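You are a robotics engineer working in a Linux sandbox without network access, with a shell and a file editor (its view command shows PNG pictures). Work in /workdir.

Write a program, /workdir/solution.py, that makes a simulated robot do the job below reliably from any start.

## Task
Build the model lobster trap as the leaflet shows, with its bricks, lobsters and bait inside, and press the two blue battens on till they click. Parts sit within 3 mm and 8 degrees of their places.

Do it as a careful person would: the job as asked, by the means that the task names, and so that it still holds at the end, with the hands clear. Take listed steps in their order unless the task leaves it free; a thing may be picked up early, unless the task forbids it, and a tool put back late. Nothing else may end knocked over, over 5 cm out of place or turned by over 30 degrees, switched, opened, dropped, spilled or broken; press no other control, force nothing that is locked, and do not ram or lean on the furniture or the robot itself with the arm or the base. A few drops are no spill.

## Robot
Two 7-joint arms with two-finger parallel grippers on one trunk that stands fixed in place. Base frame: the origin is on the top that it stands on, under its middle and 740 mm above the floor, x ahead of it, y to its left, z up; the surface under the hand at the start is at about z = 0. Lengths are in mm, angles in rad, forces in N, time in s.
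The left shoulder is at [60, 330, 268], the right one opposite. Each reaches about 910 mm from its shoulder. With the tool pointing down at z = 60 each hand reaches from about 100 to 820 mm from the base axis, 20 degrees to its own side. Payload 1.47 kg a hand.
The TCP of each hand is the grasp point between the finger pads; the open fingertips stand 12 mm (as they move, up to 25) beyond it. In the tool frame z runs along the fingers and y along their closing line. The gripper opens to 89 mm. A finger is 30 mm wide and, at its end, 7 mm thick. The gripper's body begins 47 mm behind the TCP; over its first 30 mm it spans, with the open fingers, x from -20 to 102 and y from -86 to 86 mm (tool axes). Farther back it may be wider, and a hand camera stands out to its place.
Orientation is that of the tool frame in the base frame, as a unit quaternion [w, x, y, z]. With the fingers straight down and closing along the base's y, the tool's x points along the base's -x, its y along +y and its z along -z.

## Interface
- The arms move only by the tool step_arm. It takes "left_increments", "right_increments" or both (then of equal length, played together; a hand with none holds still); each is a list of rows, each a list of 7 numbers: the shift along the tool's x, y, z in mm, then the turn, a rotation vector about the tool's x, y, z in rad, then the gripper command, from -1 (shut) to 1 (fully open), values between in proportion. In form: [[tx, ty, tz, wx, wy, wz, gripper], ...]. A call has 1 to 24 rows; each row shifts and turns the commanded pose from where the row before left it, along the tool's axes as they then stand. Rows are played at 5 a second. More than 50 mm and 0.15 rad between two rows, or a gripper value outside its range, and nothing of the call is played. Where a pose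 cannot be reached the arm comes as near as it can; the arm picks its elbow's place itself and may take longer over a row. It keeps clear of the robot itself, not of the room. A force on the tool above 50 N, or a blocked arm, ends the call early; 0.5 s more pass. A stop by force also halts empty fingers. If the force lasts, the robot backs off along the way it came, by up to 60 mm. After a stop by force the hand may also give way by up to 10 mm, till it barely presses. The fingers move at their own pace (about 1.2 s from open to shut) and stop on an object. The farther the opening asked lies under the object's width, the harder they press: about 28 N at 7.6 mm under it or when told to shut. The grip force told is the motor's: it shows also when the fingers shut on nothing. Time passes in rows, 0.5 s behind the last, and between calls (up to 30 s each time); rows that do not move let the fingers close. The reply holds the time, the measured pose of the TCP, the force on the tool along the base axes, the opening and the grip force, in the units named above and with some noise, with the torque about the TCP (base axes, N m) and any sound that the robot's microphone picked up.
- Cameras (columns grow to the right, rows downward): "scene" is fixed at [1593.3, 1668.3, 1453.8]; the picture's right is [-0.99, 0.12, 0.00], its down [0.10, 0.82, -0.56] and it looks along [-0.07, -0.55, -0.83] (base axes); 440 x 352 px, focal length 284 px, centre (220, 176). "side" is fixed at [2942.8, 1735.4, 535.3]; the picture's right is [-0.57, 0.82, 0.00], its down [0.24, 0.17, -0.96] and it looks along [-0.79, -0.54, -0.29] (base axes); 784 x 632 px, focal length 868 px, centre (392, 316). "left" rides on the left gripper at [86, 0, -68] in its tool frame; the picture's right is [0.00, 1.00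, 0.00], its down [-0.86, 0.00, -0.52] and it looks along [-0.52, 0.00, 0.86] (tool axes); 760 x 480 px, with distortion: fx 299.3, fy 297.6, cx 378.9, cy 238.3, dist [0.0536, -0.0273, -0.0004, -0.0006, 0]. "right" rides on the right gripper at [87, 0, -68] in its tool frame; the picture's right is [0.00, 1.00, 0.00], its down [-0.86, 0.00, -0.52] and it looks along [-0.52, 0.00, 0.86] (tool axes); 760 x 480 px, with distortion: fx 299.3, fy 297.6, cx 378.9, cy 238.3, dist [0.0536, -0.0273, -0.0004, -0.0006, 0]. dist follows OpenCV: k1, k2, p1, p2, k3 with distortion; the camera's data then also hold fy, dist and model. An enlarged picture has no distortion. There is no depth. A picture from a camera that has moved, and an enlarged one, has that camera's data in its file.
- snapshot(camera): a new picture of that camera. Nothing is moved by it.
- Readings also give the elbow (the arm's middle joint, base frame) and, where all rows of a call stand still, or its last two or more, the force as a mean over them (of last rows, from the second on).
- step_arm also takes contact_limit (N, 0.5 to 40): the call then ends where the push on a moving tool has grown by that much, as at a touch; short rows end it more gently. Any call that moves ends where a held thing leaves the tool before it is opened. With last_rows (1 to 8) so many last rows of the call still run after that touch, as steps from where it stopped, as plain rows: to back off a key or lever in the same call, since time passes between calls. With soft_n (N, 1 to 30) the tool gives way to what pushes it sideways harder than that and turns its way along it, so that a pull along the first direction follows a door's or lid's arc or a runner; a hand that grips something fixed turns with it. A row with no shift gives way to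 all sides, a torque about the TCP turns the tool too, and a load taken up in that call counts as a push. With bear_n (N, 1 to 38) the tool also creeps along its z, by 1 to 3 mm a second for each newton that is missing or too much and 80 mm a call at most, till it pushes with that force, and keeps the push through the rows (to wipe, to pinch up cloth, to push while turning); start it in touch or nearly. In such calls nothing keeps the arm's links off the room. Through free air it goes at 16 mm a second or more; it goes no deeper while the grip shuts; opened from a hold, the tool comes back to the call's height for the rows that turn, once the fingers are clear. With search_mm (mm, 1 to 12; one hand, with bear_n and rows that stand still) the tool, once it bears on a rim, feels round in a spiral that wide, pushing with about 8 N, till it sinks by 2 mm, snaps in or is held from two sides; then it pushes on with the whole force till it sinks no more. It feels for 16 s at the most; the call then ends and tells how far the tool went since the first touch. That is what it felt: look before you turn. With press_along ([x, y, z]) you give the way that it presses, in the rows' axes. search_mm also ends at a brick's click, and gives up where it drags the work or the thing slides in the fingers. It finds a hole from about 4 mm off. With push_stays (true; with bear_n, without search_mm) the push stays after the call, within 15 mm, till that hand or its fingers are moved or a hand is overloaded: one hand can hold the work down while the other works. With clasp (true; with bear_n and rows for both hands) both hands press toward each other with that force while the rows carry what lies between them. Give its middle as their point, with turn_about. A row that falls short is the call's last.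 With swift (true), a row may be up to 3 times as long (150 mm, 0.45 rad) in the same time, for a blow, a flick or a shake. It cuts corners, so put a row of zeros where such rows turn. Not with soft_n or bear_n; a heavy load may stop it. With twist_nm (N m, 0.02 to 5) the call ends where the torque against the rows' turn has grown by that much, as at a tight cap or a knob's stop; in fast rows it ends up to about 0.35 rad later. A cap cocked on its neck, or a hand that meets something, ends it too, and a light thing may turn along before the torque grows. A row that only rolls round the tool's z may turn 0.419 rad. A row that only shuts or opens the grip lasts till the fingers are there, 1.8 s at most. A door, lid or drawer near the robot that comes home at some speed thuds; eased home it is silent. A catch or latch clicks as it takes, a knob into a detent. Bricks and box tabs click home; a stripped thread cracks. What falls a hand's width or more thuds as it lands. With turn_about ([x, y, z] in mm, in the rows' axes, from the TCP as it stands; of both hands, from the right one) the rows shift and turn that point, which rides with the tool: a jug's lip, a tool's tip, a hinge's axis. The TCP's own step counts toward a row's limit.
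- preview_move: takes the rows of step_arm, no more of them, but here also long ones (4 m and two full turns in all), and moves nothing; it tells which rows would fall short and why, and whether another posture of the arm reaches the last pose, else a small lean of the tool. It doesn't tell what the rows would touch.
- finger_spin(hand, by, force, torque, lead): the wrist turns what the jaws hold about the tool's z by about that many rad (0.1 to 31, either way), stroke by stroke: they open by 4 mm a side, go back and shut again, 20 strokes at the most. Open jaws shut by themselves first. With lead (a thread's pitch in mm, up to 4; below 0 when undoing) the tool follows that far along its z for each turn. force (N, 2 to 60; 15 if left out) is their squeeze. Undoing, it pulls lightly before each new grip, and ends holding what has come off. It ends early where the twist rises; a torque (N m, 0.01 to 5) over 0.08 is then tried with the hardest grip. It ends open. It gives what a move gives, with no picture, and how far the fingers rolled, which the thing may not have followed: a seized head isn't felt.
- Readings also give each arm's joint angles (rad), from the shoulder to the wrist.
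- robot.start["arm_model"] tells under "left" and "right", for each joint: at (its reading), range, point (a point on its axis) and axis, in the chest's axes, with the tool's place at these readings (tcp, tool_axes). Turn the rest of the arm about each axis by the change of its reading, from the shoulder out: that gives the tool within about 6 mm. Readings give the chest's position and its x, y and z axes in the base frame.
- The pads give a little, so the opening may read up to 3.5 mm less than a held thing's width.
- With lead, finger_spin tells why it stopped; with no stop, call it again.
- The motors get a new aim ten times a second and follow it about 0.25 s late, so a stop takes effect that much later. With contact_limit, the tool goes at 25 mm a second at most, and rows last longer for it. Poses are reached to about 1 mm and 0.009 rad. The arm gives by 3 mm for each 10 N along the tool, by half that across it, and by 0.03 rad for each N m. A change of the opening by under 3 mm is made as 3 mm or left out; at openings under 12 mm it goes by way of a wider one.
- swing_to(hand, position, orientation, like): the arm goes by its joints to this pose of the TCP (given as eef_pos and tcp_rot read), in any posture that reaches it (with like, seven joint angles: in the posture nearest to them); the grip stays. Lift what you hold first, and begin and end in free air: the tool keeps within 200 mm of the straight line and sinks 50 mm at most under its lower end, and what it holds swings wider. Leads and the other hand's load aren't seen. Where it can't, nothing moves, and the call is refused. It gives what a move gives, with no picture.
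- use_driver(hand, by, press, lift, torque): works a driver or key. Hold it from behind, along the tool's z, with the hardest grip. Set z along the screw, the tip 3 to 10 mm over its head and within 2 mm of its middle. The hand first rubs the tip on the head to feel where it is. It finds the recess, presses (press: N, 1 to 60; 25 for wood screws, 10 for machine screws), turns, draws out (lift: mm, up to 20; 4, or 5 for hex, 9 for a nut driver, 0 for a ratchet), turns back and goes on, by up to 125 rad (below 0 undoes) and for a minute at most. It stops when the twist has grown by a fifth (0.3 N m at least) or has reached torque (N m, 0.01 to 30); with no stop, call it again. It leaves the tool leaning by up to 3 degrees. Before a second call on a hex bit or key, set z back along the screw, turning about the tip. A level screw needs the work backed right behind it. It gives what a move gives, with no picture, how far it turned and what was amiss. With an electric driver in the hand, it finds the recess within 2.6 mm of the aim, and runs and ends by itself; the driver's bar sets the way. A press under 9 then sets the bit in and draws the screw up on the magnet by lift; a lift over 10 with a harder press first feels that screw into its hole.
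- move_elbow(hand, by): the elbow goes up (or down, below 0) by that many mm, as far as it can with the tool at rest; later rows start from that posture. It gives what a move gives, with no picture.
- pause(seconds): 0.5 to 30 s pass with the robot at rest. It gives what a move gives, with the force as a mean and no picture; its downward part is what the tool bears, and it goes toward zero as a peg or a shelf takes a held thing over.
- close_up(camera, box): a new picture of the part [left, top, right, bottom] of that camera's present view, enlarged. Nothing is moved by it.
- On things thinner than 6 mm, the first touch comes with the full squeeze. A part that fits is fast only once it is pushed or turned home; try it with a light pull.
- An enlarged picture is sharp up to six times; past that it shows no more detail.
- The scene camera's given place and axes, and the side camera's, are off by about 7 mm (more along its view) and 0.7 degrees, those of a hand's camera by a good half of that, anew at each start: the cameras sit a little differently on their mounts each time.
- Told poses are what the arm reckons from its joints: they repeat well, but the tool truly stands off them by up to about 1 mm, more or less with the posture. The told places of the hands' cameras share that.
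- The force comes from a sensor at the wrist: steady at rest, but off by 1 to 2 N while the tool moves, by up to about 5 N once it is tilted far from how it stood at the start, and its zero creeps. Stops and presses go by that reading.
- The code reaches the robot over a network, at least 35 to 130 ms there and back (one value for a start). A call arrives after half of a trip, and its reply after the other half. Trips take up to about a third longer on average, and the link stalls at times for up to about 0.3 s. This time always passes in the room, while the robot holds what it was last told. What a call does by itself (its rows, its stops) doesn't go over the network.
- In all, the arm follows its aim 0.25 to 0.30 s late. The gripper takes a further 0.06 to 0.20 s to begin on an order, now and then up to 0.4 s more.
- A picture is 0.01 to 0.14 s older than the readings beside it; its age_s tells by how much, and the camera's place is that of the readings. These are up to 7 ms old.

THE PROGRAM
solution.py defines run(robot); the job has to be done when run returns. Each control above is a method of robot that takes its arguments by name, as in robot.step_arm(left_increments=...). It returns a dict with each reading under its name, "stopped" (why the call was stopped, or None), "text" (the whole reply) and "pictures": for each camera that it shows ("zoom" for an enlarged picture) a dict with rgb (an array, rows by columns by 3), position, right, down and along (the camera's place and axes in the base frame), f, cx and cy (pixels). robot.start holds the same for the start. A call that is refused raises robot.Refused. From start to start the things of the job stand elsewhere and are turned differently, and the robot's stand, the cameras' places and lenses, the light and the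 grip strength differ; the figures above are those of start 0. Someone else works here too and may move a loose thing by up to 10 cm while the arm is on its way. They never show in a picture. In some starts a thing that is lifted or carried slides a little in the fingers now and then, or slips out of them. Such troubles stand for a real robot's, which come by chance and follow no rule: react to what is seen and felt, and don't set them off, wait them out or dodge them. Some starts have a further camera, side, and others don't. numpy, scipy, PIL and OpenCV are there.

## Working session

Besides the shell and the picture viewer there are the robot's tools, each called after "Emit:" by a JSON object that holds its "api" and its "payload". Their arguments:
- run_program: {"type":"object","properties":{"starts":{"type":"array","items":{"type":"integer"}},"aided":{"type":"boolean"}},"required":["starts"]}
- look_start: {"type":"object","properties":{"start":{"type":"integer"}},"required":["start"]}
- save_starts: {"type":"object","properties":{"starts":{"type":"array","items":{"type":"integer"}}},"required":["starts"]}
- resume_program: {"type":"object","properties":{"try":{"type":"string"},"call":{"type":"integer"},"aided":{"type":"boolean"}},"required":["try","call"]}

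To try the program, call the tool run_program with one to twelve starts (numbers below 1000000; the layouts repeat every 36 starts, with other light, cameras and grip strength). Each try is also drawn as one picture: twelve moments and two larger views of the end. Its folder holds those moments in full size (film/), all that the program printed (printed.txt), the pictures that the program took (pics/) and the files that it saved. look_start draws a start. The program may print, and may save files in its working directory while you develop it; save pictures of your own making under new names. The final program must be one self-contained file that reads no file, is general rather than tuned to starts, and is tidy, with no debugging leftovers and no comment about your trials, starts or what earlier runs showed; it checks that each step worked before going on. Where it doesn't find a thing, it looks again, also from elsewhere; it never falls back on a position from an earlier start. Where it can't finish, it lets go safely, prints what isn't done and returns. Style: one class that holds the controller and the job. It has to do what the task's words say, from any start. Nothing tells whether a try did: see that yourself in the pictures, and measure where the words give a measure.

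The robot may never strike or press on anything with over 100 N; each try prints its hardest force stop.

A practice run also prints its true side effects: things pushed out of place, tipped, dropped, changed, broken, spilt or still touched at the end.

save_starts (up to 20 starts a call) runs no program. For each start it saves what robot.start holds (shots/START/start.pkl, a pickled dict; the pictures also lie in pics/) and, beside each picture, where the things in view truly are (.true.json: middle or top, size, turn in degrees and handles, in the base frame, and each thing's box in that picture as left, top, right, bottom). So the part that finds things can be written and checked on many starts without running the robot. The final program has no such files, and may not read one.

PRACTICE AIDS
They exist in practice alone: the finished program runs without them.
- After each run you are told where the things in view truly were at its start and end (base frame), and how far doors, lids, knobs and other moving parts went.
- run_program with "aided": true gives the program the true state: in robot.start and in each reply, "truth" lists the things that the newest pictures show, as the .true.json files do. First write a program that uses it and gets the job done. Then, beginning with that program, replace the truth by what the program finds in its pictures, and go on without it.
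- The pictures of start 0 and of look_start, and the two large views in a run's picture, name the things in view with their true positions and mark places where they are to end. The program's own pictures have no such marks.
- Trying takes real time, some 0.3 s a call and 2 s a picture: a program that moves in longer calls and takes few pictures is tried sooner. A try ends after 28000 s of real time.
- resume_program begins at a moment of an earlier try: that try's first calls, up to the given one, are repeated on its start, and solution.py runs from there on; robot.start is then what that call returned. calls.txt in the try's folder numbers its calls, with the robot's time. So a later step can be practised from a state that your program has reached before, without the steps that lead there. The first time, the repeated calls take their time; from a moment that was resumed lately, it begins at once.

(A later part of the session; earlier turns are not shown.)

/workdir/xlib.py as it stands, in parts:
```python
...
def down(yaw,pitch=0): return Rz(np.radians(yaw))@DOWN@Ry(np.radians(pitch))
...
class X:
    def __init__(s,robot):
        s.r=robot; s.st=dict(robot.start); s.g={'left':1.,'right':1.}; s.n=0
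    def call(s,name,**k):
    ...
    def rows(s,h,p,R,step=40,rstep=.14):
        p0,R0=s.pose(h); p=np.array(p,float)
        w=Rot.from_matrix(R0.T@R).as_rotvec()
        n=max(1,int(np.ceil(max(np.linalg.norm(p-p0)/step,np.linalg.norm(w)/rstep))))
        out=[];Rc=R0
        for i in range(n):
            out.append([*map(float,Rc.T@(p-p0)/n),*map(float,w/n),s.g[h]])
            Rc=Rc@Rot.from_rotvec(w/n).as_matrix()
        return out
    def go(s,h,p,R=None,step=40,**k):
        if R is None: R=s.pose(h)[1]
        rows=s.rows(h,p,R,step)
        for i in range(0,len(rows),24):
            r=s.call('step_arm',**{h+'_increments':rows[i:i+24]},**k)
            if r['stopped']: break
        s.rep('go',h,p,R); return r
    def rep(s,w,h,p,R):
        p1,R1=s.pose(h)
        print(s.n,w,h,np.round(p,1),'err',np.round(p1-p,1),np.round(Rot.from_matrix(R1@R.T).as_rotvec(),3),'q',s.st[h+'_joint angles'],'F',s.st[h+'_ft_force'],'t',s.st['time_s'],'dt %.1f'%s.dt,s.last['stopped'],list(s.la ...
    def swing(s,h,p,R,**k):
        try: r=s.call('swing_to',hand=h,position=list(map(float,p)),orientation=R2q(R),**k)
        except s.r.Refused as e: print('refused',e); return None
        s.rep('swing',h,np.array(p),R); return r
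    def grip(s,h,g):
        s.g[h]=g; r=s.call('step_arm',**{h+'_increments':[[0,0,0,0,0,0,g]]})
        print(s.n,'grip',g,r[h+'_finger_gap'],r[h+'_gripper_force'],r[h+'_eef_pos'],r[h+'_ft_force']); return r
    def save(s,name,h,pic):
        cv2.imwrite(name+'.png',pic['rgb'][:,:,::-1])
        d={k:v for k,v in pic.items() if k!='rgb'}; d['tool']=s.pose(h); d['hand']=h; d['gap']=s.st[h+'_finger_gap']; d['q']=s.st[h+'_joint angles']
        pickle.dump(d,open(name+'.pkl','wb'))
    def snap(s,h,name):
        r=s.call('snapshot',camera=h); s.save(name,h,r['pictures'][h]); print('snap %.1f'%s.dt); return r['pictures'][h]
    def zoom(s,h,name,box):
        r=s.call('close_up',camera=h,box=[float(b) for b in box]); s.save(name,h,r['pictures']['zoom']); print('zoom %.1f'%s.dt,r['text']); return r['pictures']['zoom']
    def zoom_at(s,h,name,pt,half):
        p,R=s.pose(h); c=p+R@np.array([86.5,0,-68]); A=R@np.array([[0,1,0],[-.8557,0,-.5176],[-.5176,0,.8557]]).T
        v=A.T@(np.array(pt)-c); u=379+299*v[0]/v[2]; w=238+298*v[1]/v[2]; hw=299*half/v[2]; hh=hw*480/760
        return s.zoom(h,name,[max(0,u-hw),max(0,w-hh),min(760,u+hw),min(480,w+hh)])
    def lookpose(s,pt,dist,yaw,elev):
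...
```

```bash
mkdir -p /workdir/src; cd /workdir; cat > src/a_geom.py <<'E'
from types import SimpleNamespace as Record

import cv2
import numpy as np
from scipy.spatial import ConvexHull
from scipy.spatial.transform import Rotation

X, Y, Z = np.eye(3)


# ---------------------------------------------------------------- rigid poses (4 x 4, mm)

def turn(vector):
    return cv2.Rodrigues(np.asarray(vector, float))[0]


def turn_vector(matrix):
    return Rotation.from_matrix(matrix).as_rotvec()


def pose(position=(0, 0, 0), axes=None, yaw=0.0):
    result = np.eye(4)
    result[:3, :3] = turn(Z * yaw) @ (np.eye(3) if axes is None else axes)
    result[:3, 3] = position
    return result


def invert(p):
    return pose(-p[:3, :3].T @ p[:3, 3], p[:3, :3].T)


def shifted(p, by):
    return pose(p[:3, 3] + by, p[:3, :3])


def apply(p, points):
    return np.asarray(points, float) @ p[:3, :3].T + p[:3, 3]


def twisted(p, twist):
    """The pose moved by a shift and a turn, both in its own axes."""
    return p @ pose(twist[:3], turn(twist[3:]))


def twist_between(a, b):
    step = invert(a) @ b
    return np.r_[step[:3, 3], turn_vector(step[:3, :3])]


def unit(v):
    return v / np.maximum(np.linalg.norm(v, axis=-1, keepdims=True), 1e-9)


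# ---------------------------------------------------------------- shapes made of convex solids

def solid(corners, spacing=2.5):
    """A convex solid with points along its edges; smooth edges show only as outlines."""
    hull = ConvexHull(corners)
    normals = hull.equations[:, :3]
    rows = []
    for i, (face, neighbours) in enumerate(zip(hull.simplices, hull.neighbors)):
        for k, j in enumerate(neighbours):
            bend = normals[i] @ normals[j]
            if j > i and bend < 0.9999:
                a, b = hull.points[np.delete(face, k)]
                length = np.linalg.norm(b - a)
                count = max(1, int(round(length / spacing)))
                rows += [np.r_[a + (b - a) * (n + 0.5) / count, (b - a) / length, normals[i], normals[j], bend < 0.75]
                         for n in range(count)]
    planes = hull.equations[np.unique(hull.equations.round(4), axis=0, return_index=True)[1]]
    return Record(corners=hull.points[hull.vertices], planes=planes, edges=np.array(rows))


def box(x, y, z):
    return solid([(a, b, c) for a in x for b in y for c in z])


def circle(radius, count):
    angles = np.arange(count) * 2 * np.pi / count
    return radius * np.c_[np.cos(angles), np.sin(angles), np.zeros(count)]


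def lathe(x, y, profile, count=20):
    return solid(np.vstack([circle(radius, count) + (x, y, z) for radius, z in profile]))


def ring(x, y, z, radius, facing=1):
    """Edge points of a hole's rim."""
    out = circle(1.0, 16)
    normal = np.tile(Z * facing, (16, 1))
    return np.c_[out * radius + (x, y, z), np.cross(Z, out), normal, normal, np.ones(16)]


def shape(solids, rings=()):
    return Record(solids=solids, corners=np.vstack([s.corners for s in solids]),
                  edges=np.vstack([s.edges for s in solids] + list(rings)))


def span(middle, width):
    return middle - width / 2, middle + width / 2


# ---------------------------------------------------------------- pictures

def project(view, points):
    """Pixels and depths of points in the base frame."""
    local = (points - view.pose[:3, 3]) @ view.pose[:3, :3]
    depth = np.maximum(local[..., 2], 1.0)
    return local[..., :2] / depth[..., None] * view.f + view.centre, depth


def in_picture(view, pixels, margin=0):
    height, width = view.rgb.shape[:2]
    return ((pixels[..., 0] >= margin) & (pixels[..., 0] <= width - 1 - margin)
            & (pixels[..., 1] >= margin) & (pixels[..., 1] <= height - 1 - margin))


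def hidden(eye, points, bodies):
    """Which points lie behind or inside one of the bodies, given as (shape, pose, growth)."""
    result = np.zeros(len(points), bool)
    for form, where, growth in bodies:
        back = invert(where)
        start, rays = apply(back, eye), apply(back, points) - apply(back, eye)
        lengths = (rays ** 2).sum(1)
        for part in form.solids:
            middle = part.corners.mean(0)
            reach = np.linalg.norm(part.corners - middle, axis=1).max() + max(growth, 0) * 2
            nearest = np.clip(rays @ (middle - start) / lengths, 0, 1)
            near = np.flatnonzero(~result & (((start - middle + rays * nearest[:, None]) ** 2).sum(1) < reach ** 2))
            if len(near):
                height = part.planes[:, :3] @ start + part.planes[:, 3] - growth
                slope = rays[near] @ part.planes[:, :3].T
                cut = -height / np.where(np.abs(slope) < 1e-9, 1e-9, slope)
                enter = np.where(slope < -1e-9, cut, 0).max(1)
                leave = np.where(slope < -1e-9, 1, cut).min(1)
                result[near] = enter < np.minimum(leave, 1)
    return result


def facing_edges(form, eye):
    """The edge points of a shape that would show from a place in its own frame."""
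    towards = eye - form.edges[:, :3]
    first, second = ((towards * form.edges[:, k:k + 3]).sum(1) > 0 for k in (6, 9))
    return np.where(form.edges[:, 12] > 0, first | second, first ^ second)


def visible_edges(view, form, where, others, most=900):
    """Indices of the edge points that the view shows."""
    eye = view.pose[:3, 3]
    index = np.flatnonzero(facing_edges(form, apply(invert(where), eye)))
    pixels, depth = project(view, apply(where, form.edges[index, :3]))
    index = index[in_picture(view, pixels, 6) & (depth > 20)]
    if len(index) > 2 * most:
        index = index[np.linspace(0, len(index) - 1, 2 * most).astype(int)]
    bodies = [(form, where, -0.25)] + list(others) + view.blockers
    return index[~hidden(eye, apply(where, form.edges[index, :3]), bodies)]


def edge_normals(view, points, tangents):
    pixels, depth = project(view, points)
    along = unit(project(view, points + tangents * 0.1)[0] - pixels)
    return pixels, along[..., ::-1] * (-1, 1), depth


def edge_profiles(view, pixels, normals, reach):
    """The strength of colour change across each edge point, at whole pixels to both sides."""
    steps = np.arange(-reach - 2, reach + 3)
    across = pixels[:, None] + normals[:, None] * steps[None, :, None]
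    along = normals[:, None, ::-1] * (-1, 1)
    colour = sum(cv2.remap(view.smooth, (across + along * k).astype(np.float32), None, cv2.INTER_LINEAR,
                           borderMode=cv2.BORDER_REPLICATE) for k in (-1.5, 0, 1.5)) / 3
    change = np.linalg.norm(colour[:, 2:] - colour[:, :-2], axis=2)
    return change / (np.sqrt(colour[:, 1:-1].mean(2).mean(1, keepdims=True) + 20) * 2)


def nearest_edges(view, pixels, normals, reach, spread):
    """For each edge point, the offset in pixels to the likeliest edge in the picture, and its weight."""
    strength = edge_profiles(view, pixels, normals, reach)
    left, middle, right = strength[:, :-2], strength[:, 1:-1], strength[:, 2:]
    peak = (middle >= left) & (middle > right) & (middle > 0.22)
    offset = np.arange(-reach, reach + 1) + 0.5 * (right - left) / np.maximum(2 * middle - left - right, 1e-6)
    merit = np.where(peak, middle / (middle + 0.8), 0)
    best = (merit * np.exp(-0.5 * np.minimum((offset / spread[:, None]) ** 2, 50))).argmax(1)
    rows = np.arange(len(best))
    return np.where(peak[rows, best], offset[rows, best], 0), merit[rows, best]


def edge_equations(view, form, where, index, spread_mm):
    """Misses (mm) of a shape's edges in a view, their weights, and their slopes for a twist of the shape."""
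    local = form.edges[index, :3]
    points = apply(where, local)
    pixels, normals, depth = edge_normals(view, points, form.edges[index, 3:6] @ where[:3, :3].T)
    scale = view.f / depth
    spread = np.maximum(spread_mm * scale, 0.9)
    offset, merit = nearest_edges(view, pixels, normals, int(np.clip(2.5 * np.median(spread), 3, 60)), spread)
    across = np.c_[normals, -((pixels - view.centre) * normals).sum(1) / view.f] @ view.pose[:3, :3].T
    direction = across @ where[:3, :3]
    weight = merit / (1 + (offset / spread) ** 2) ** 2
    return Record(miss=offset / scale, weight=weight / (0.3 ** 2 + (0.6 / scale) ** 2), points=points, across=across,
                  slope=np.c_[direction, np.cross(local, direction)],
                  found=(merit > 0) & (np.abs(offset) < np.maximum(0.7 * scale, 1.1)))


def fit_pose(form, start, views, others, sigma, spreads=(3, 2, 1.3, 0.8, 0.5, 0.35), prior=None):
    """Moves a shape onto its edges in the views. Sigma is the doubt of the prior along the shape's own axes.

    Gives the pose, the share of its visible edges that were found, their number and the remaining doubt.
    """
    where, prior = start, start if prior is None else prior
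    trust = np.diag(1 / np.square(sigma)) if np.ndim(sigma) == 1 else np.linalg.inv(sigma)
    found, normal = np.zeros(0, bool), trust
    for stage, spread in enumerate(spreads):
        if stage % 2 == 0:
            indices = [visible_edges(view, form, where, others) for view in views]
        for _ in range(2):
            sets = [edge_equations(view, form, where, index, spread)
                    for view, index in zip(views, indices) if len(index)]
            if not sets:
                break
            normal = trust + sum((e.slope.T * e.weight) @ e.slope for e in sets) / 8
            pull = trust @ twist_between(where, prior) + sum((e.slope.T * e.weight) @ e.miss for e in sets) / 8
            where = twisted(where, np.linalg.solve(normal, pull))
            found = np.concatenate([e.found for e in sets])
    return Record(pose=where, share=found.mean() if len(found) else 0.0, count=len(found),
                  doubt=np.sqrt(np.diag(np.linalg.inv(normal))))
E
cat > dev.py <<'E'
import sys,pickle,json; sys.path.insert(0,'/workdir/src')
from a_geom import *
np.set_printoptions(precision=2,suppress=True,linewidth=170)
def mkview(rgb,d):
    R=np.array([d['right'],d['down'],d['along']],float).T; u,_,vt=np.linalg.svd(R); R=u@vt
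    if 'dist' in d:
        K=np.array([[d['f'],0,d['cx']],[0,d['fy'],d['cy']],[0,0,1]]); K2=K.copy(); K2[1,1]=d['f']
        K[:2,2]-=.5;K2[:2,2]-=.5
        rgb=cv2.undistort(rgb,K,np.array(d['dist'],float),None,K2)
    P=pose(d['position'],R)
    return Record(rgb=rgb,smooth=cv2.GaussianBlur(rgb.astype(np.float32),(0,0),0.9),pose=P,told=P,f=d['f'],centre=np.array([d['cx']-.5,d['cy']-.5]),blockers=[],d=d)
def load(name):
    return mkview(cv2.imread(name+'.png')[:,:,::-1].copy(),pickle.load(open(name+'.pkl','rb')))
def draw(view,items,others=(),col=(0,255,0),k=1):
    im=cv2.resize(view.rgb[:,:,::-1],None,fx=k,fy=k,interpolation=cv2.INTER_CUBIC).copy()
    for form,where in items:
        idx=visible_edges(view,form,where,list(others)+[(f,w,-.25) for f,w in items if w is not where],most=5000)
        for p in project(view,apply(where,form.edges[idx,:3]))[0]:
            cv2.circle(im,tuple(int(round(((c+.5)*k-.5)*16)) for c in p),10,col,-1,cv2.LINE_AA,4)
    return im
E
cat > meas_floor.py <<'E'
from dev import *
from scipy.optimize import least_squares
D=dict(pt=5,pl=129,pw=29,pp=34,bx=116,bw=24,by=90,bz=18,mw=24,my=72,mz=18,h1=80,h2=58,hm=58,hx=116,hr=3.4,kx=-56,ky=52,kl=68,kw=36,kil=58,kiw=26,kz=10,lx=56,ly=35,ll=42,lw=23,lil=26,liw=10,lz=14,sx=-58,sz=46,sr=2)
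def prims(d):
    g=Record(**d); B=[];
    for i in range(-2,3): B.append(((-g.pl,g.pl),span(i*g.pp,g.pw),(0,g.pt)))
    for s in(-1,1): B.append((span(s*g.bx,g.bw),(-g.by,g.by),(g.pt,g.bz)))
    B.append((span(0,g.mw),(-g.my,g.my),(g.pt,g.mz)))
    for s in(-1,1):
        for x,y,l,w,il,iw,z in((g.kx,s*g.ky,g.kl,g.kw,g.kil,g.kiw,g.kz),(g.lx,s*g.ly,g.ll,g.lw,g.lil,g.liw,g.lz)):
            for t in(-1,1):
                B.append((span(x,l),(y+t*iw/2,y+t*w/2),(g.pt,z))); B.append(((x+t*il/2,x+t*l/2),span(y,w),(g.pt,z)))
    R=[(s*g.hx,t*h,g.bz-1,g.hr) for s in(-1,1) for t in(-1,1) for h in(g.h1,g.h2)]+[(0,t*g.hm,g.mz-1,g.hr) for t in(-1,1)]
    return B,[(g.sx,0,[(g.sr,g.pt),(g.sr,g.sz-2),(1,g.sz)])],R
def build(pr):
    B,L,R=pr; return shape([box(*b) for b in B]+[lathe(*l) for l in L],[ring(*r) for r in R])
def moved(pr0,pr1,form):
    "edge points of form (built from pr0) under the dims pr1"
    out=[];B0,L0,R0=pr0;B1,L1,R1=pr1
    for s,b0,b1 in zip(form.solids,B0,B1):
        b0=np.array(b0,float);b1=np.array(b1,float); out.append(b1[:,0]+(s.edges[:,:3]-b0[:,0])/(b0[:,1]-b0[:,0])*(b1[:,1]-b1[:,0]))
    for s,l0,l1 in zip(form.solids[len(B0):],L0,L1):
        p=s.edges[:,:3]-(l0[0],l0[1],0); a=np.array(l0[2],float);b=np.array(l1[2],float)
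        k=np.interp(p[:,2],a[:,1],b[:,0]/a[:,0]); out.append(np.c_[p[:,0]*k+l1[0],p[:,1]*k+l1[1],np.interp(p[:,2],a[:,1],b[:,1])])
    for r in R1: out.append(ring(*r)[:,:3])
    return np.vstack(out)
def bundle(D,prims,views,poses,cam,spreads,camsig,posesig,fixed=(),others=lambda i:[],viewsig=None,groups=None):
    keys=[k for k in D if k not in fixed]; D=dict(D); D0=dict(D); nk=len(keys); npo=len(poses); P0=list(poses); cam0=cam.copy()
    nv=0 if groups is None else max(groups)+1; vt=np.zeros((nv,6))
    for sp in spreads:
        pr=prims(D); form=build(pr); p0=moved(pr,pr,form)
        dP=np.array([(moved(pr,prims({**D,k:D[k]+.01}),form)-p0)/.01 for k in keys]).reshape(nk,len(p0),3)
        n=nk+6*npo+6+6*nv; H=np.zeros((n,n)); b=np.zeros(n); fo=[]
        for vi,v in enumerate(views):
            v.pose=twisted(v.told,cam+(vt[groups[vi]] if nv else 0))
            for i,W in enumerate(poses):
                idx=visible_edges(v,form,W,others(i)+[(form,w,0) for w in poses if w is not W])
                if not len(idx): continue
                e=edge_equations(v,form,W,idx,sp); J=np.zeros((len(idx),n))
                J[:,:nk]=(dP[:,idx]*e.slope[None,:,:3]).sum(2).T; J[:,nk+6*i:nk+6*i+6]=e.slope
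                lc=apply(invert(v.pose),e.points); dc=e.across@v.pose[:3,:3]; Jc=-np.c_[dc,np.cross(lc,dc)]; o=nk+6*npo; J[:,o:o+6]=Jc
                if nv: J[:,o+6+6*groups[vi]:o+12+6*groups[vi]]=Jc
                H+=(J.T*e.weight)@J/8; b+=(J.T*e.weight)@e.miss/8; fo.append(e.found.mean())
        pri=np.r_[np.full(nk,3.),np.tile(posesig,npo),camsig,np.tile(viewsig,nv) if nv else []]
        cur=np.r_[[D0[k]-D[k] for k in keys],np.concatenate([twist_between(a,c) for a,c in zip(poses,P0)]),cam0-cam,-vt.ravel()]
        H+=np.diag(1/pri**2); x=np.linalg.solve(H,b+cur/pri**2)
        for i,k in enumerate(keys): D[k]+=x[i]
        poses=[twisted(W,x[nk+6*i:nk+6*i+6]) for i,W in enumerate(poses)]; cam=cam+x[nk+6*npo:nk+6*npo+6]; vt+=x[nk+6*npo+6:].reshape(nv,6)
    sd=np.sqrt(np.diag(np.linalg.inv(H)))
    print('found',np.array(fo)); print(' '.join('%s=%.2f(%.2f)'%(k,D[k],sd[i]) for i,k in enumerate(keys)))
    print('cam',cam[:3],cam[3:]*1e3); 
    for W in poses: print('pose',W[:3,3],np.degrees(Rotation.from_matrix(W[:3,:3]).as_euler('ZYX')))
    if nv: print(vt*[1,1,1,1e3,1e3,1e3])
    return D,poses,cam,build(prims(D))
if __name__=='__main__':
    names=['f0z','f1z','f2z','f3z','f4z']+['f2z%d'%i for i in range(5)]
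    views=[load('runs/006_start0/'+n) for n in names]
    W=pose((495,69,0),yaw=np.radians(166))
    cs=[4,4,4,.01,.01,.01]
    _,P,cam,form=bundle(D,prims,views[:5],[W],np.zeros(6),[8,8,6,6,4,4,3,3,2,2],cs,[3,3,.3,.002,.002,.02],fixed=list(D))
    D,P,cam,form=bundle(D,prims,views,P,cam,[2,2,1.5,1.5,1,1,1,.7,.7,.5,.5,.4,.4,.3,.3],cs,[3,3,3,.02,.02,.02],groups=[0,1,2,3,4,2,2,2,2,2],viewsig=[.3,.3,.3,.001,.001,.001])
    ims=[draw(views[i],[(form,P[0])]) for i in(1,3,5,8)]
    cv2.imwrite('v/a.png',np.vstack([np.hstack([i[:478,:758] for i in ims[:2]]),np.hstack([i[:478,:758] for i in ims[2:]])]))
E
time python3 meas_floor.py
```

```text
found [0.46 0.39 0.42 0.48 0.44]

cam [ 2.42 -8.29  4.16] [-34.03 -13.15  30.56]
pose [493.53  69.34   0.13] [164.28  -0.45   0.6 ]
found [0.92 0.94 0.93 0.91 0.91 0.98 0.98 0.96 0.95 0.95]
pt=0.29(0.20) pl=128.37(1.07) pw=30.58(0.25) pp=35.30(0.29) bx=114.52(0.94) bw=23.77(0.22) by=89.57(0.74) bz=14.39(0.30) mw=23.77(0.23) my=71.69(0.61) mz=14.80(0.42) h1=80.00(3.00) h2=58.00(3.00) hm=58.00(3.00) hx=116.00(3.00) hr=3.40(3.00) kx=-56.86(0.47) ky=52.75(0.44) kl=67.05(0.57) kw=35.88(0.32) kil=57.99(0.51) kiw=25.23(0.24) kz=5.84(0.28) lx=56.03(0.47) ly=35.90(0.30) ll=39.20(0.35) lw=22.03(0.22) lil=27.04(0.41) liw=9.19(0.19) lz=9.54(0.33) sx=-57.29(0.49) sz=40.81(0.69) sr=1.97(0.08)
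cam [-3.05  1.34  0.37] [-4.9   2.93 24.94]
pose [493.42  69.27   3.72] [164.78  -0.23  -0.09]
[[-0.24 -0.02  0.29  0.23 -0.93  1.  ]
 [ 0.29 -0.14 -0.04  0.58  0.78 -0.06]
 [-0.21  0.12 -0.15 -0.24 -0.3  -0.56]
 [ 0.26 -0.08  0.01  0.3   0.85  0.05]
 [-0.13  0.18 -0.13 -0.58 -0.23 -0.49]]
real	0m4.576s
user	0m6.933s
sys	0m0.211s
```

```bash
cd /workdir; python3 - <<'E'
s=open('src/a_geom.py').read()
s=s.replace("rows += [np.r_[a + (b - a) * (n + 0.5) / count, (b - a) / length, normals[i], normals[j], bend < 0.75]\n                         for n in range(count)]",
"rows += [np.r_[a + (b - a) * (n + 0.5) / count, (b - a) / length, normals[i], normals[j],\n                               bend < 0.75, 0] for n in range(count)]")
s=s.replace('''def ring(x, y, z, radius, facing=1):
    """Edge points of a hole's rim."""''','''def ring(x, y, z, radius, facing=1, sunk=1.0):
    """Edge points of a hole's rim, which lies sunk under the face at z."""''')
s=s.replace("return np.c_[out * radius + (x, y, z), np.cross(Z, out), normal, normal, np.ones(16)]","return np.c_[out * radius + (x, y, z - facing * sunk), np.cross(Z, out), normal, normal, np.ones(16),\n                 np.full(16, sunk)]")
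s=s.replace("    return index[~hidden(eye, apply(where, form.edges[index, :3]), bodies)]","    edges = form.edges[index]\n    return index[~hidden(eye, apply(where, edges[:, :3] + edges[:, 6:9] * edges[:, 13:]), bodies)]")
open('src/a_geom.py','w').write(s)
s=open('meas_floor.py').read()
s=s.replace("g.bz-1,g.hr","g.bz,g.hr").replace("g.mz-1,g.hr","g.mz,g.hr")
s=s.replace("D=dict(pt=5,pl=129,pw=29,pp=34,bx=116,bw=24,by=90,bz=18,mw=24,my=72,mz=18,h1=80,h2=58,hm=58,hx=116,hr=3.4,kx=-56,ky=52,kl=68,kw=36,kil=58,kiw=26,kz=10,lx=56,ly=35,ll=42,lw=23,lil=26,liw=10,lz=14,sx=-58,sz=46,sr=2)",
"D=dict(pt=4,pl=129,pw=31,pp=35.5,bx=115,bw=24,by=90,bz=18,mw=24,my=72,mz=18,h1=80,h2=58,hm=58,hx=115,hr=3.4,kx=-57,ky=53,kl=67,kw=36,kil=58,kiw=25.5,kz=10,lx=56,ly=36,ll=39.5,lw=22,lil=27,liw=9.2,lz=13,sx=-57.5,sz=46,sr=2)")
s=s[:s.index("if __name__")]+'''if __name__=='__main__':
    names=['f0z','f1z','f2z','f3z','f4z']+['f2z%d'%i for i in range(5)]
    views=[load('runs/006_start0/'+n) for n in names]
    st=pickle.load(open('shots/0/start.pkl','rb'))['pictures']['right']; views.append(mkview(st['rgb'],st))
    for n in ('005_start0/a1',): views.append(load('runs/'+n))
    W=pose((495,69,0),yaw=np.radians(166))
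    cs=[4,4,4,.01,.01,.01]; ps=[.5,.5,.1,.001,.001,.005]
    _,P,cam,form=bundle(D,prims,views,[W],np.array([-2,1,0,0,0,0.]),[4,4,3,3,2,2,1,1],cs,ps,fixed=list(D))
    D,P,cam,form=bundle(D,prims,views,[W],cam,[2,2,1.5,1.5,1,1,1,.7,.7,.5,.5,.4,.4,.3,.3],cs,ps,groups=[0,1,2,3,4,2,2,2,2,2,5,6],viewsig=[.3,.3,.3,.001,.001,.001],fixed=['by'])
    ims=[draw(views[i],[(form,P[0])]) for i in(1,3,5,8)]
    cv2.imwrite('v/a.png',np.vstack([np.hstack([i[:478,:758] for i in ims[:2]]),np.hstack([i[:478,:758] for i in ims[2:]])]))
'''
open('meas_floor.py','w').write(s)
E
python3 meas_floor.py
```

```text
found [0.88 0.51 0.88 0.69 0.86 0.96 0.94 0.95 0.93 0.93 0.82 0.82]

cam [-4.4   2.22 -1.44] [-2.6   6.5  12.47]
pose [493.49  69.4    0.21] [165.5   -0.07  -0.09]
found [0.92 0.93 0.93 0.91 0.91 0.98 0.98 0.96 0.95 0.95 0.89 0.84]
pt=0.43(0.20) pl=129.04(0.25) pw=30.77(0.06) pp=35.55(0.05) bx=115.25(0.14) bw=23.84(0.10) bz=14.90(0.26) mw=23.94(0.12) my=72.13(0.17) mz=15.36(0.35) h1=80.30(0.17) h2=58.23(0.15) hm=58.12(0.17) hx=115.40(0.17) hr=3.84(0.06) kx=-57.25(0.10) ky=53.10(0.08) kl=67.48(0.18) kw=36.16(0.12) kil=58.46(0.21) kiw=25.34(0.13) kz=6.01(0.28) lx=56.07(0.10) ly=36.09(0.07) ll=40.13(0.14) lw=22.14(0.11) lil=27.11(0.27) liw=9.26(0.18) lz=10.26(0.31) sx=-57.65(0.13) sz=41.19(0.59) sr=1.99(0.08)
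cam [-5.24  0.5   1.27] [-3.67  9.6   9.45]
pose [493.57  69.33   0.05] [165.74  -0.07  -0.04]
[[-0.21  0.33  0.36 -1.28 -1.04  0.59]
 [ 0.4  -0.31 -0.15  0.64  1.23  0.66]
 [-0.17  0.34  0.01 -1.21 -0.33 -1.06]
 [ 0.2  -0.3  -0.11  1.11  0.93  0.69]
 [-0.2   0.42  0.03 -1.3  -0.58 -0.8 ]
 [-0.23 -0.15  0.03  0.49 -0.86 -0.64]
 [ 0.2  -0.34 -0.16  1.53  0.68  0.53]]
```

View /workdir/v/a.png

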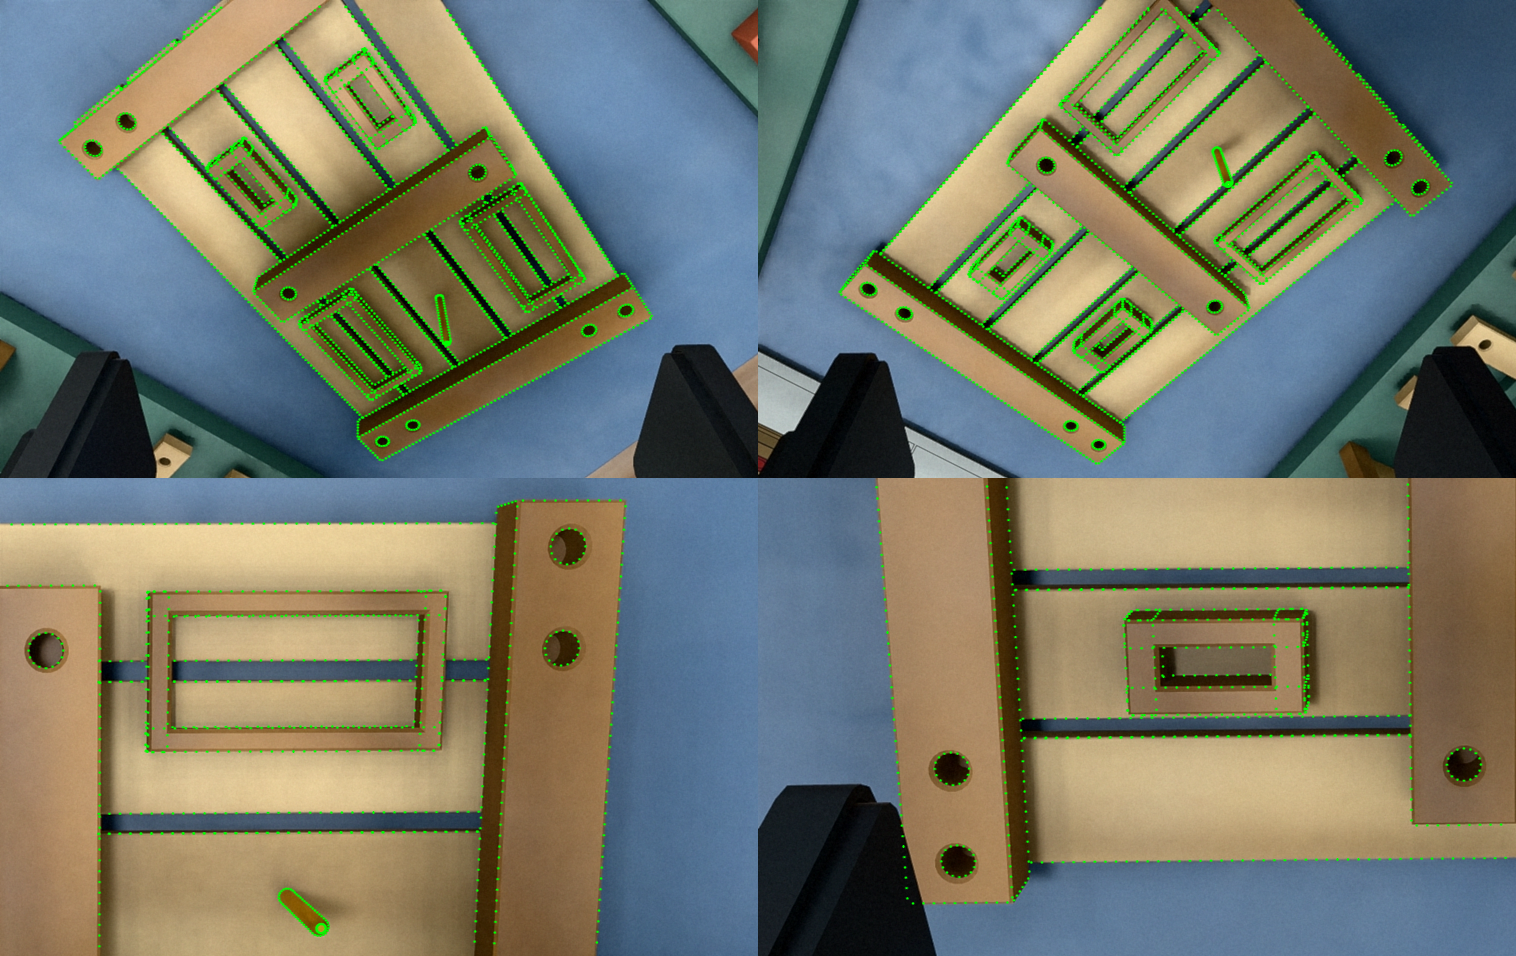

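```bash
cd /workdir; sed -i 's/D=dict(pt=4,/D=dict(pt=5,/; s/bz=18,mw=24,my=72,mz=18/bz=20,mw=24,my=72,mz=20/; s/kz=10,/kz=11,/; s/lz=13,/lz=15,/; s/hr=3.4/hr=3.7/; s/np.array(\[-2,1,0,0,0,0.\]),\[4,4,3,3,2,2,1,1\]/np.array([-5.2,.5,-3,-.003,.009,.009]),[2,2,1,1]/; s/W=pose((495,69,0),yaw=np.radians(166))/W=pose((493.6,69.3,0),yaw=np.radians(165.8))/' meas_floor.py; python3 meas_floor.py
cat > meas_parts.py <<'E'
from meas_floor import *
def lath(d):
    g=Record(**d); return [((-g.l,g.l),(-g.w,g.w),(0,g.t))],[],[(s*g.h,0,g.t,g.r) for s in(-1,1)]
def panel(d):
    g=Record(**d); B=[(span(s*g.px,g.pw),(-g.pt,g.pt),(0,g.ph)) for s in(-1,1)]
    for a,b in((g.a0,g.a1),(g.b0,g.b1),(g.c0,g.c1)): B.append(((-g.px+g.pw/2,g.px-g.pw/2),(-g.st,g.st),(a,b)))
    return B,[],[]
def endf(d):
    g=Record(**d); B=[(span(s*g.px,g.pw),(-g.pt,g.pt),(0,g.t0)) for s in(-1,1)]+[((-g.tl,g.tl),(-g.tw,g.tw),(g.t0,g.t1))]
    for a,b in((g.a0,g.a1),(g.b0,g.b1)): B.append(((-g.px+g.pw/2,g.px-g.pw/2),(-g.st,g.st),(a,b)))
    return B,[(x,0,[(g.r,g.t1),(g.r,g.z-2),(g.r2,g.z)]) for x in(-g.x2,-g.x1,g.x1,g.x2)],[]
def batten(d):
    g=Record(**d); return [((-g.l,g.l),(-g.w,g.w),(0,g.t))],[],[(x,0,g.t,g.r) for x in(-g.x2,-g.x1,g.x1,g.x2)]
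R=lambda ns:[load('runs/006_start0/'+n) for n in ns.split()]
def show(views,form,P,out):
    ims=[np.pad(draw(v,[(form,w) for w in P]),((0,9),(0,9),(0,0)))[:480,:760] for v in views[:4]]
    cv2.imwrite(out,np.vstack([np.hstack(ims[:2]),np.hstack(ims[2:])]))
SP=[3,3,2,2,1.5,1.5,1,1,1,.7,.7,.5,.5,.4,.4,.3,.3]
if __name__=='__main__':
    cam=np.array([-5.2,.5,-3,-.003,.009,.009]); cs=[1,1,1,.003,.003,.003]
    V=R('p0z p1z p2z p2za p0 p1 p2'); y=np.pi/2
    D,P,cam2,form=bundle(dict(l=128,w=9,t=8,h=115,r=3.6),lath,V,[pose((x-1,-234,26),yaw=y) for x in(491,537,583,629)],cam,SP,cs,[2,2,.3,.002,.002,.01],groups=[0,1,2,2,0,1,2],viewsig=[.3,.3,.3,.001,.001,.001])
    V=R('p0z p0za p1za p2z p1z p0 p1 p2')
    D,P,cam2,form=bundle(dict(px=115,pw=14,pt=5.5,ph=80,st=2.5,a0=6,a1=22,b0=35,b1=51,c0=64,c1=80),panel,V,[pose((x-1,-234,18),yaw=y) for x in(383,433)],cam2,SP,cs,[2,2,.3,.002,.002,.01],groups=[0,0,1,2,1,0,1,2],viewsig=[.3,.3,.3,.001,.001,.001])
    show(V,form,P,'v/a.png')
    V=R('e0z e1z s1zd s2zc e1zb e0 e1 s0 s1'); st=pickle.load(open('shots/0/start.pkl','rb'))['pictures']['left']; V.append(mkview(st['rgb'],st))
    net=shape([box((-68,68),(-8,8),(0,82))]); oth=lambda i:[(net,pose((435,310,18)),0)]
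    D=dict(px=58,pw=16,pt=7,t0=68,t1=82,tl=68,tw=8,st=2.5,a0=8,a1=22,b0=36,b1=50,r=3,r2=1.8,z=98,x1=19,x2=56)
    P=[pose((435,yy,18)) for yy in(265,355)]
    _,P,cam,form=bundle(D,endf,V,P,np.zeros(6),[5,5,4,4,3,3,2,2,2,1,1],[4,4,4,.01,.01,.01],[1,1,.3,.002,.002,.005],fixed=list(D),others=oth)
    D,P,cam,form=bundle(D,endf,V,P,cam,SP,[4,4,4,.01,.01,.01],[1,1,.3,.002,.002,.005],others=oth,groups=[0,1,3,4,1,0,1,2,3,5],viewsig=[.3,.3,.3,.001,.001,.001],fixed=['tl'])
    show(V,form,P,'v/b.png')
E
python3 meas_parts.py
```

```text
found [0.83 0.61 0.9  0.67 0.82 0.98 0.97 0.95 0.94 0.95 0.79 0.83]

cam [-4.23  1.3  -2.95] [-5.64  6.12 12.87]
pose [493.55  69.37   0.19] [165.5   -0.12  -0.04]
found [0.92 0.94 0.93 0.92 0.92 0.98 0.98 0.96 0.95 0.95 0.89 0.83]
pt=0.48(0.20) pl=129.04(0.26) pw=30.77(0.06) pp=35.55(0.05) bx=115.26(0.14) bw=23.83(0.10) bz=15.02(0.26) mw=23.93(0.12) my=72.14(0.17) mz=15.52(0.35) h1=80.30(0.17) h2=58.23(0.15) hm=58.11(0.17) hx=115.40(0.17) hr=3.84(0.06) kx=-57.26(0.10) ky=53.11(0.08) kl=67.49(0.18) kw=36.17(0.12) kil=58.46(0.21) kiw=25.35(0.13) kz=6.08(0.28) lx=56.41(0.10) ly=36.12(0.07) ll=39.45(0.15) lw=22.20(0.12) lil=27.14(0.34) liw=9.28(0.17) lz=10.02(0.31) sx=-57.68(0.13) sz=41.28(0.59) sr=1.99(0.08)
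cam [-5.22  0.57  1.14] [-3.58  9.31 10.32]
pose [493.4   69.36   0.04] [165.69  -0.08  -0.04]
[[-0.17  0.25  0.34 -0.98 -0.87  0.63]
 [ 0.4  -0.35 -0.17  0.82  1.19  0.7 ]
 [-0.21  0.32  0.03 -1.21 -0.44 -1.03]
 [ 0.17 -0.24 -0.08  0.92  0.81  0.64]
 [-0.16  0.5   0.04 -1.54 -0.44 -0.77]
 [-0.22 -0.21  0.    0.77 -0.81 -0.69]
 [ 0.18 -0.28 -0.13  1.24  0.59  0.49]]
found [0.99 0.97 1.   1.   1.   1.   1.   1.   0.99 0.99 1.   0.97 1.   1.   0.99 1.   1.   1.   0.99 0.99]
l=129.96(0.39) w=9.08(0.04) t=0.43(0.20) h=117.08(0.35) r=3.08(0.08)
cam [-4.64  2.31 -2.34] [-2.06  7.96  8.69]
pose [ 488.99 -232.19   26.52] [89.99 -0.02  0.  ]
pose [ 535.59 -232.29   26.2 ] [89.94  0.01  0.  ]
pose [ 582.2  -232.38   25.98] [89.89 -0.02  0.  ]
pose [ 628.95 -232.42   25.85] [89.82 -0.03 -0.  ]
[[ 0.13 -0.83  0.02  2.71  0.56  0.09]
 [-0.23  0.78 -0.5  -1.78 -0.72 -1.01]
 [ 0.15  0.21  0.54 -0.82  0.04  0.89]]
found [0.97 0.98 0.98 0.99 0.99 1.   0.73 0.94 0.95 0.87 0.66 0.91 0.63 0.93 0.63 0.79]
px=114.60(0.35) pw=13.49(0.13) pt=5.33(0.06) ph=79.50(0.42) st=2.44(0.03) a0=4.42(0.44) a1=19.78(0.42) b0=34.33(0.41) b1=49.63(0.39) c0=64.33(0.40) c1=79.50(0.40)
cam [-5.13  2.47 -2.23] [-4.12 10.63  9.79]
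pose [ 381.85 -232.7    18.05] [89.95 -0.07  0.07]
pose [ 431.62 -232.72   17.91] [89.93 -0.08  0.05]
[[ 0.18 -0.    0.17 -0.07  0.9   0.36]
 [-0.24 -0.09 -0.29  0.66 -1.01 -1.31]
 [ 0.02  0.11  0.13 -0.82  0.4   1.07]]
found [0.61 0.54 0.51 0.43 0.31 0.44 0.41 0.47 0.64 0.54 0.48 0.53 0.33 0.2  0.19 0.3  0.4  0.51]

cam [ 0.52 -0.53 -1.94] [  4.32  11.54 -13.43]
pose [436.08 263.01  18.04] [ 0.49 -0.01  0.07]
pose [435.2  352.02  18.05] [ 1.   -0.04  0.28]
found [0.86 0.9  0.89 0.93 0.55 0.59 0.52 0.96 0.83 0.78 0.7  0.97 0.59 0.47 0.23 0.31 0.78 0.72]
px=58.04(0.14) pw=14.18(0.21) pt=6.68(0.13) t0=68.40(0.65) t1=81.72(0.63) tw=7.85(0.05) st=2.10(0.12) a0=6.43(0.71) a1=22.48(0.67) b0=37.73(0.71) b1=48.13(0.66) r=2.31(0.07) r2=2.42(0.08) z=97.23(0.66) x1=17.91(0.10) x2=53.79(0.14)
cam [ 5.29 -1.83 -6.62] [ 6.04  2.96 -8.71]
pose [435.47 263.38  18.08] [ 0.47 -0.01  0.11]
pose [435.05 353.72  17.93] [ 0.43 -0.01  0.39]
[[ 0.1   0.35 -0.01 -1.34  0.71  0.19]
 [-0.14 -0.09 -0.15  0.48 -1.15 -0.41]
 [ 0.22 -0.03  0.11 -0.06  0.39  0.26]
 [-0.16 -0.06 -0.01  0.15 -0.3  -0.23]
 [-0.1   0.07  0.03 -0.2  -0.22 -0.15]
 [ 0.1  -0.25  0.02  0.98  0.48  0.37]]
```

View /workdir/v/b.png

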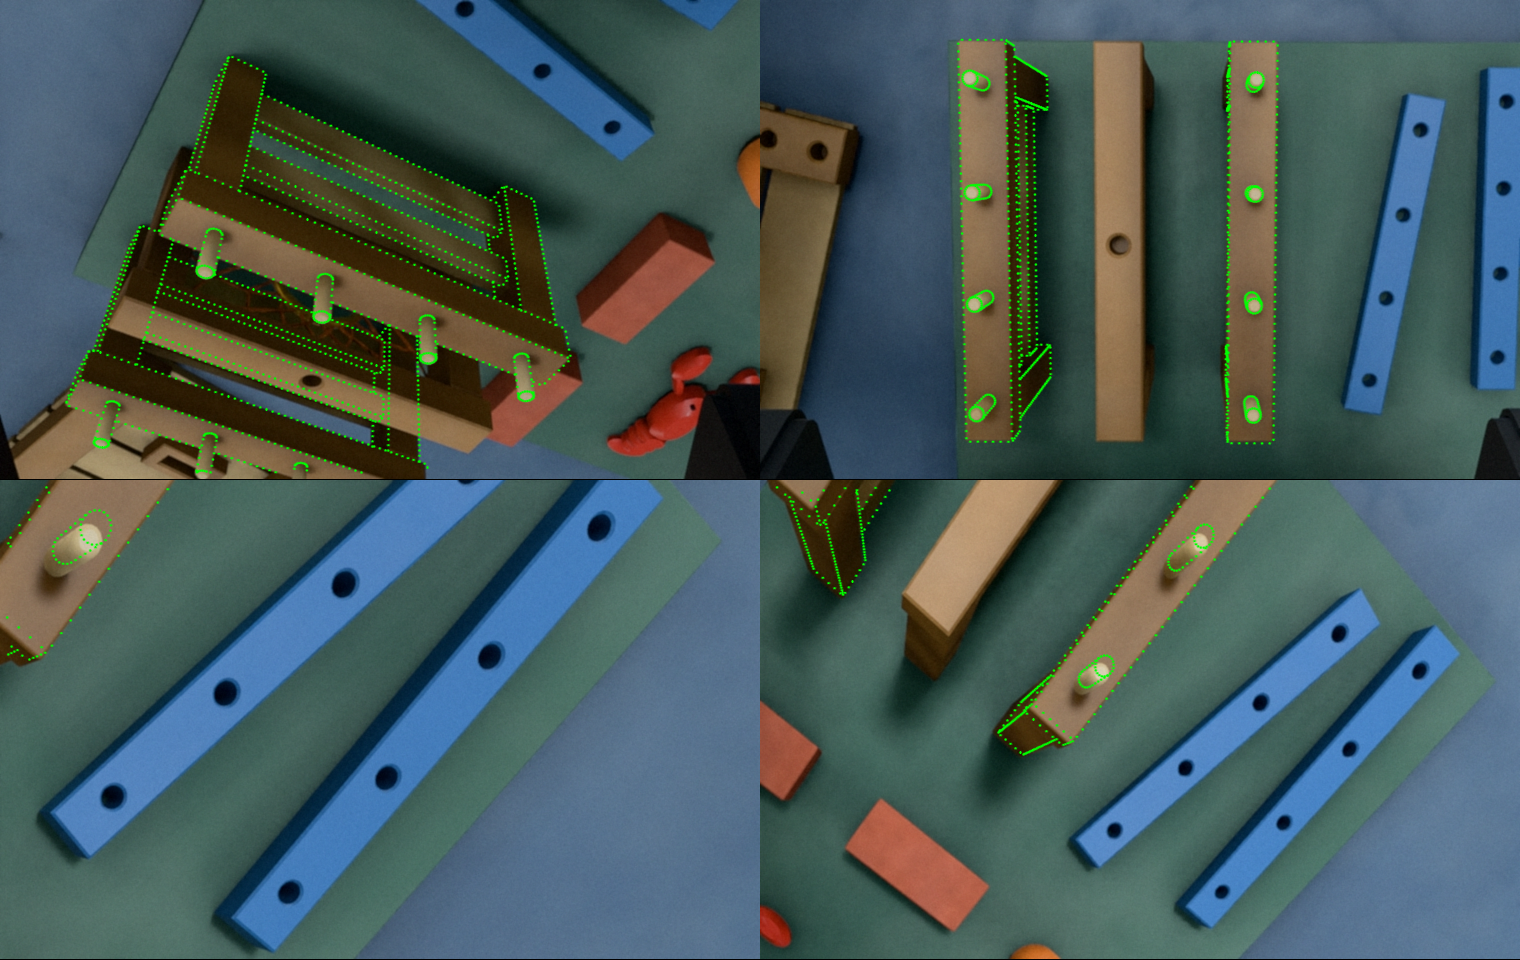

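```bash
cd /workdir; python3 - <<'E'
s=open('xlib.py').read()
s=s.replace("s.g={'left':1.,'right':1.}; s.n=0","s.g={'left':1.,'right':1.}; s.n=0; s.cmd={h:s.pose(h) for h in s.g}")
s=s.replace("p0,R0=s.pose(h); p=np.array(p,float)","p0,R0=s.cmd[h]; p=np.array(p,float)")
s=s.replace("if R is None: R=s.pose(h)[1]","if R is None: R=s.cmd[h][1]")
s=s.replace("        s.rep('go',h,p,R); return r","        s.cmd[h]=s.pose(h) if r['stopped'] else (np.array(p,float),R)\n        s.rep('go',h,p,R); return r")
s=s.replace("        s.rep('swing',h,np.array(p),R); return r","        s.cmd[h]=(np.array(p,float),R); s.rep('swing',h,np.array(p),R); return r")
s=s.replace("d['q']=s.st[h+'_joint angles']","d['q']=s.st[h+'_joint angles']; d['tools']={k:(s.pose(k),s.st[k+'_finger_gap'],s.st[k+'_joint angles']) for k in s.g}")
s=s.replace("print('snap %.1f'%s.dt); ","").replace("print('zoom %.1f'%s.dt,r['text']); ","")
s=s.replace("s.last['stopped'],list(s.last.get('pictures',{})))","s.last['stopped'],s.st[h+'_finger_gap'],[l for l in s.last['text'].split('\\n') if not l.startswith(('left','right','chest','time'))])")
open('xlib.py','w').write(s)
E
cat > solution.py <<'E'
import sys,os
sys.path.insert(0,'/workdir')
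from xlib import *
def run(robot):
    x=X(robot); L='left'; Rr='right'
    x.go(L,[500,400,300],down(-90))
    p,R=x.lookpose([500,0,0],520,-90,90); x.go(Rr,p,R); x.snap(Rr,'top'); x.zoom(Rr,'topz',[0,0,760,480])
    # observer: level view toward +y
    x.go(Rr,[520,-200,330],down(-170)); x.go(Rr,[520,-200,330],down(-260)); x.go(Rr,[520,-200,330],down(-270))
    p,R=x.lookpose([520,250,230],420,90,15); x.go(Rr,p,R)
    x.go(L,[520,250,200],down(-90)); x.zoom_at(Rr,'g0',[520,250,290],230)
    x.grip(L,-.5); x.zoom_at(Rr,'g1',[520,250,290],230)
    x.go(L,[520,250,200],down(-180)); x.zoom_at(Rr,'g2',[520,250,290],230); x.snap(Rr,'g3')
    def show(name,c,half):
        x.go(L,[520,250,260],down(-180)); x.zoom_at(Rr,name+'a',np.array([520,250,260])+c,half); x.snap(L,name+'own')
        x.go(L,[520,250,260],down(-90)); x.zoom_at(Rr,name+'b',np.array([520,250,260])+c,half)
    def pick(name,p,yaw,g,c,half,back=True):
        x.grip(L,g); x.go(L,[p[0],p[1],220],down(yaw)); x.go(L,np.array(p)+[0,0,15],step=25); x.go(L,p,step=5); x.grip(L,-1); x.go(L,np.array(p)+[0,0,25],step=5); x.go(L,[p[0],p[1],240])
        show(name,c,half)
        x.go(L,[p[0],p[1],240],down(yaw)); x.go(L,np.array(p)+[0,0,25],step=25); x.go(L,p,step=3,contact_limit=8); x.grip(L,g); x.go(L,[p[0],p[1],220])
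    pick('lob',[635,400,45],-90,0,[0,0,-20],65)
    pick('bead',[565,425,50],-90,0.1,[0,0,-20],45)
    pick('end',[435,355,110],-180,-.2,[0,0,-55],115)
    pick('net',[435,310,110],-180,-.2,[0,0,-55],115)
E
```

```text
(no output)
```

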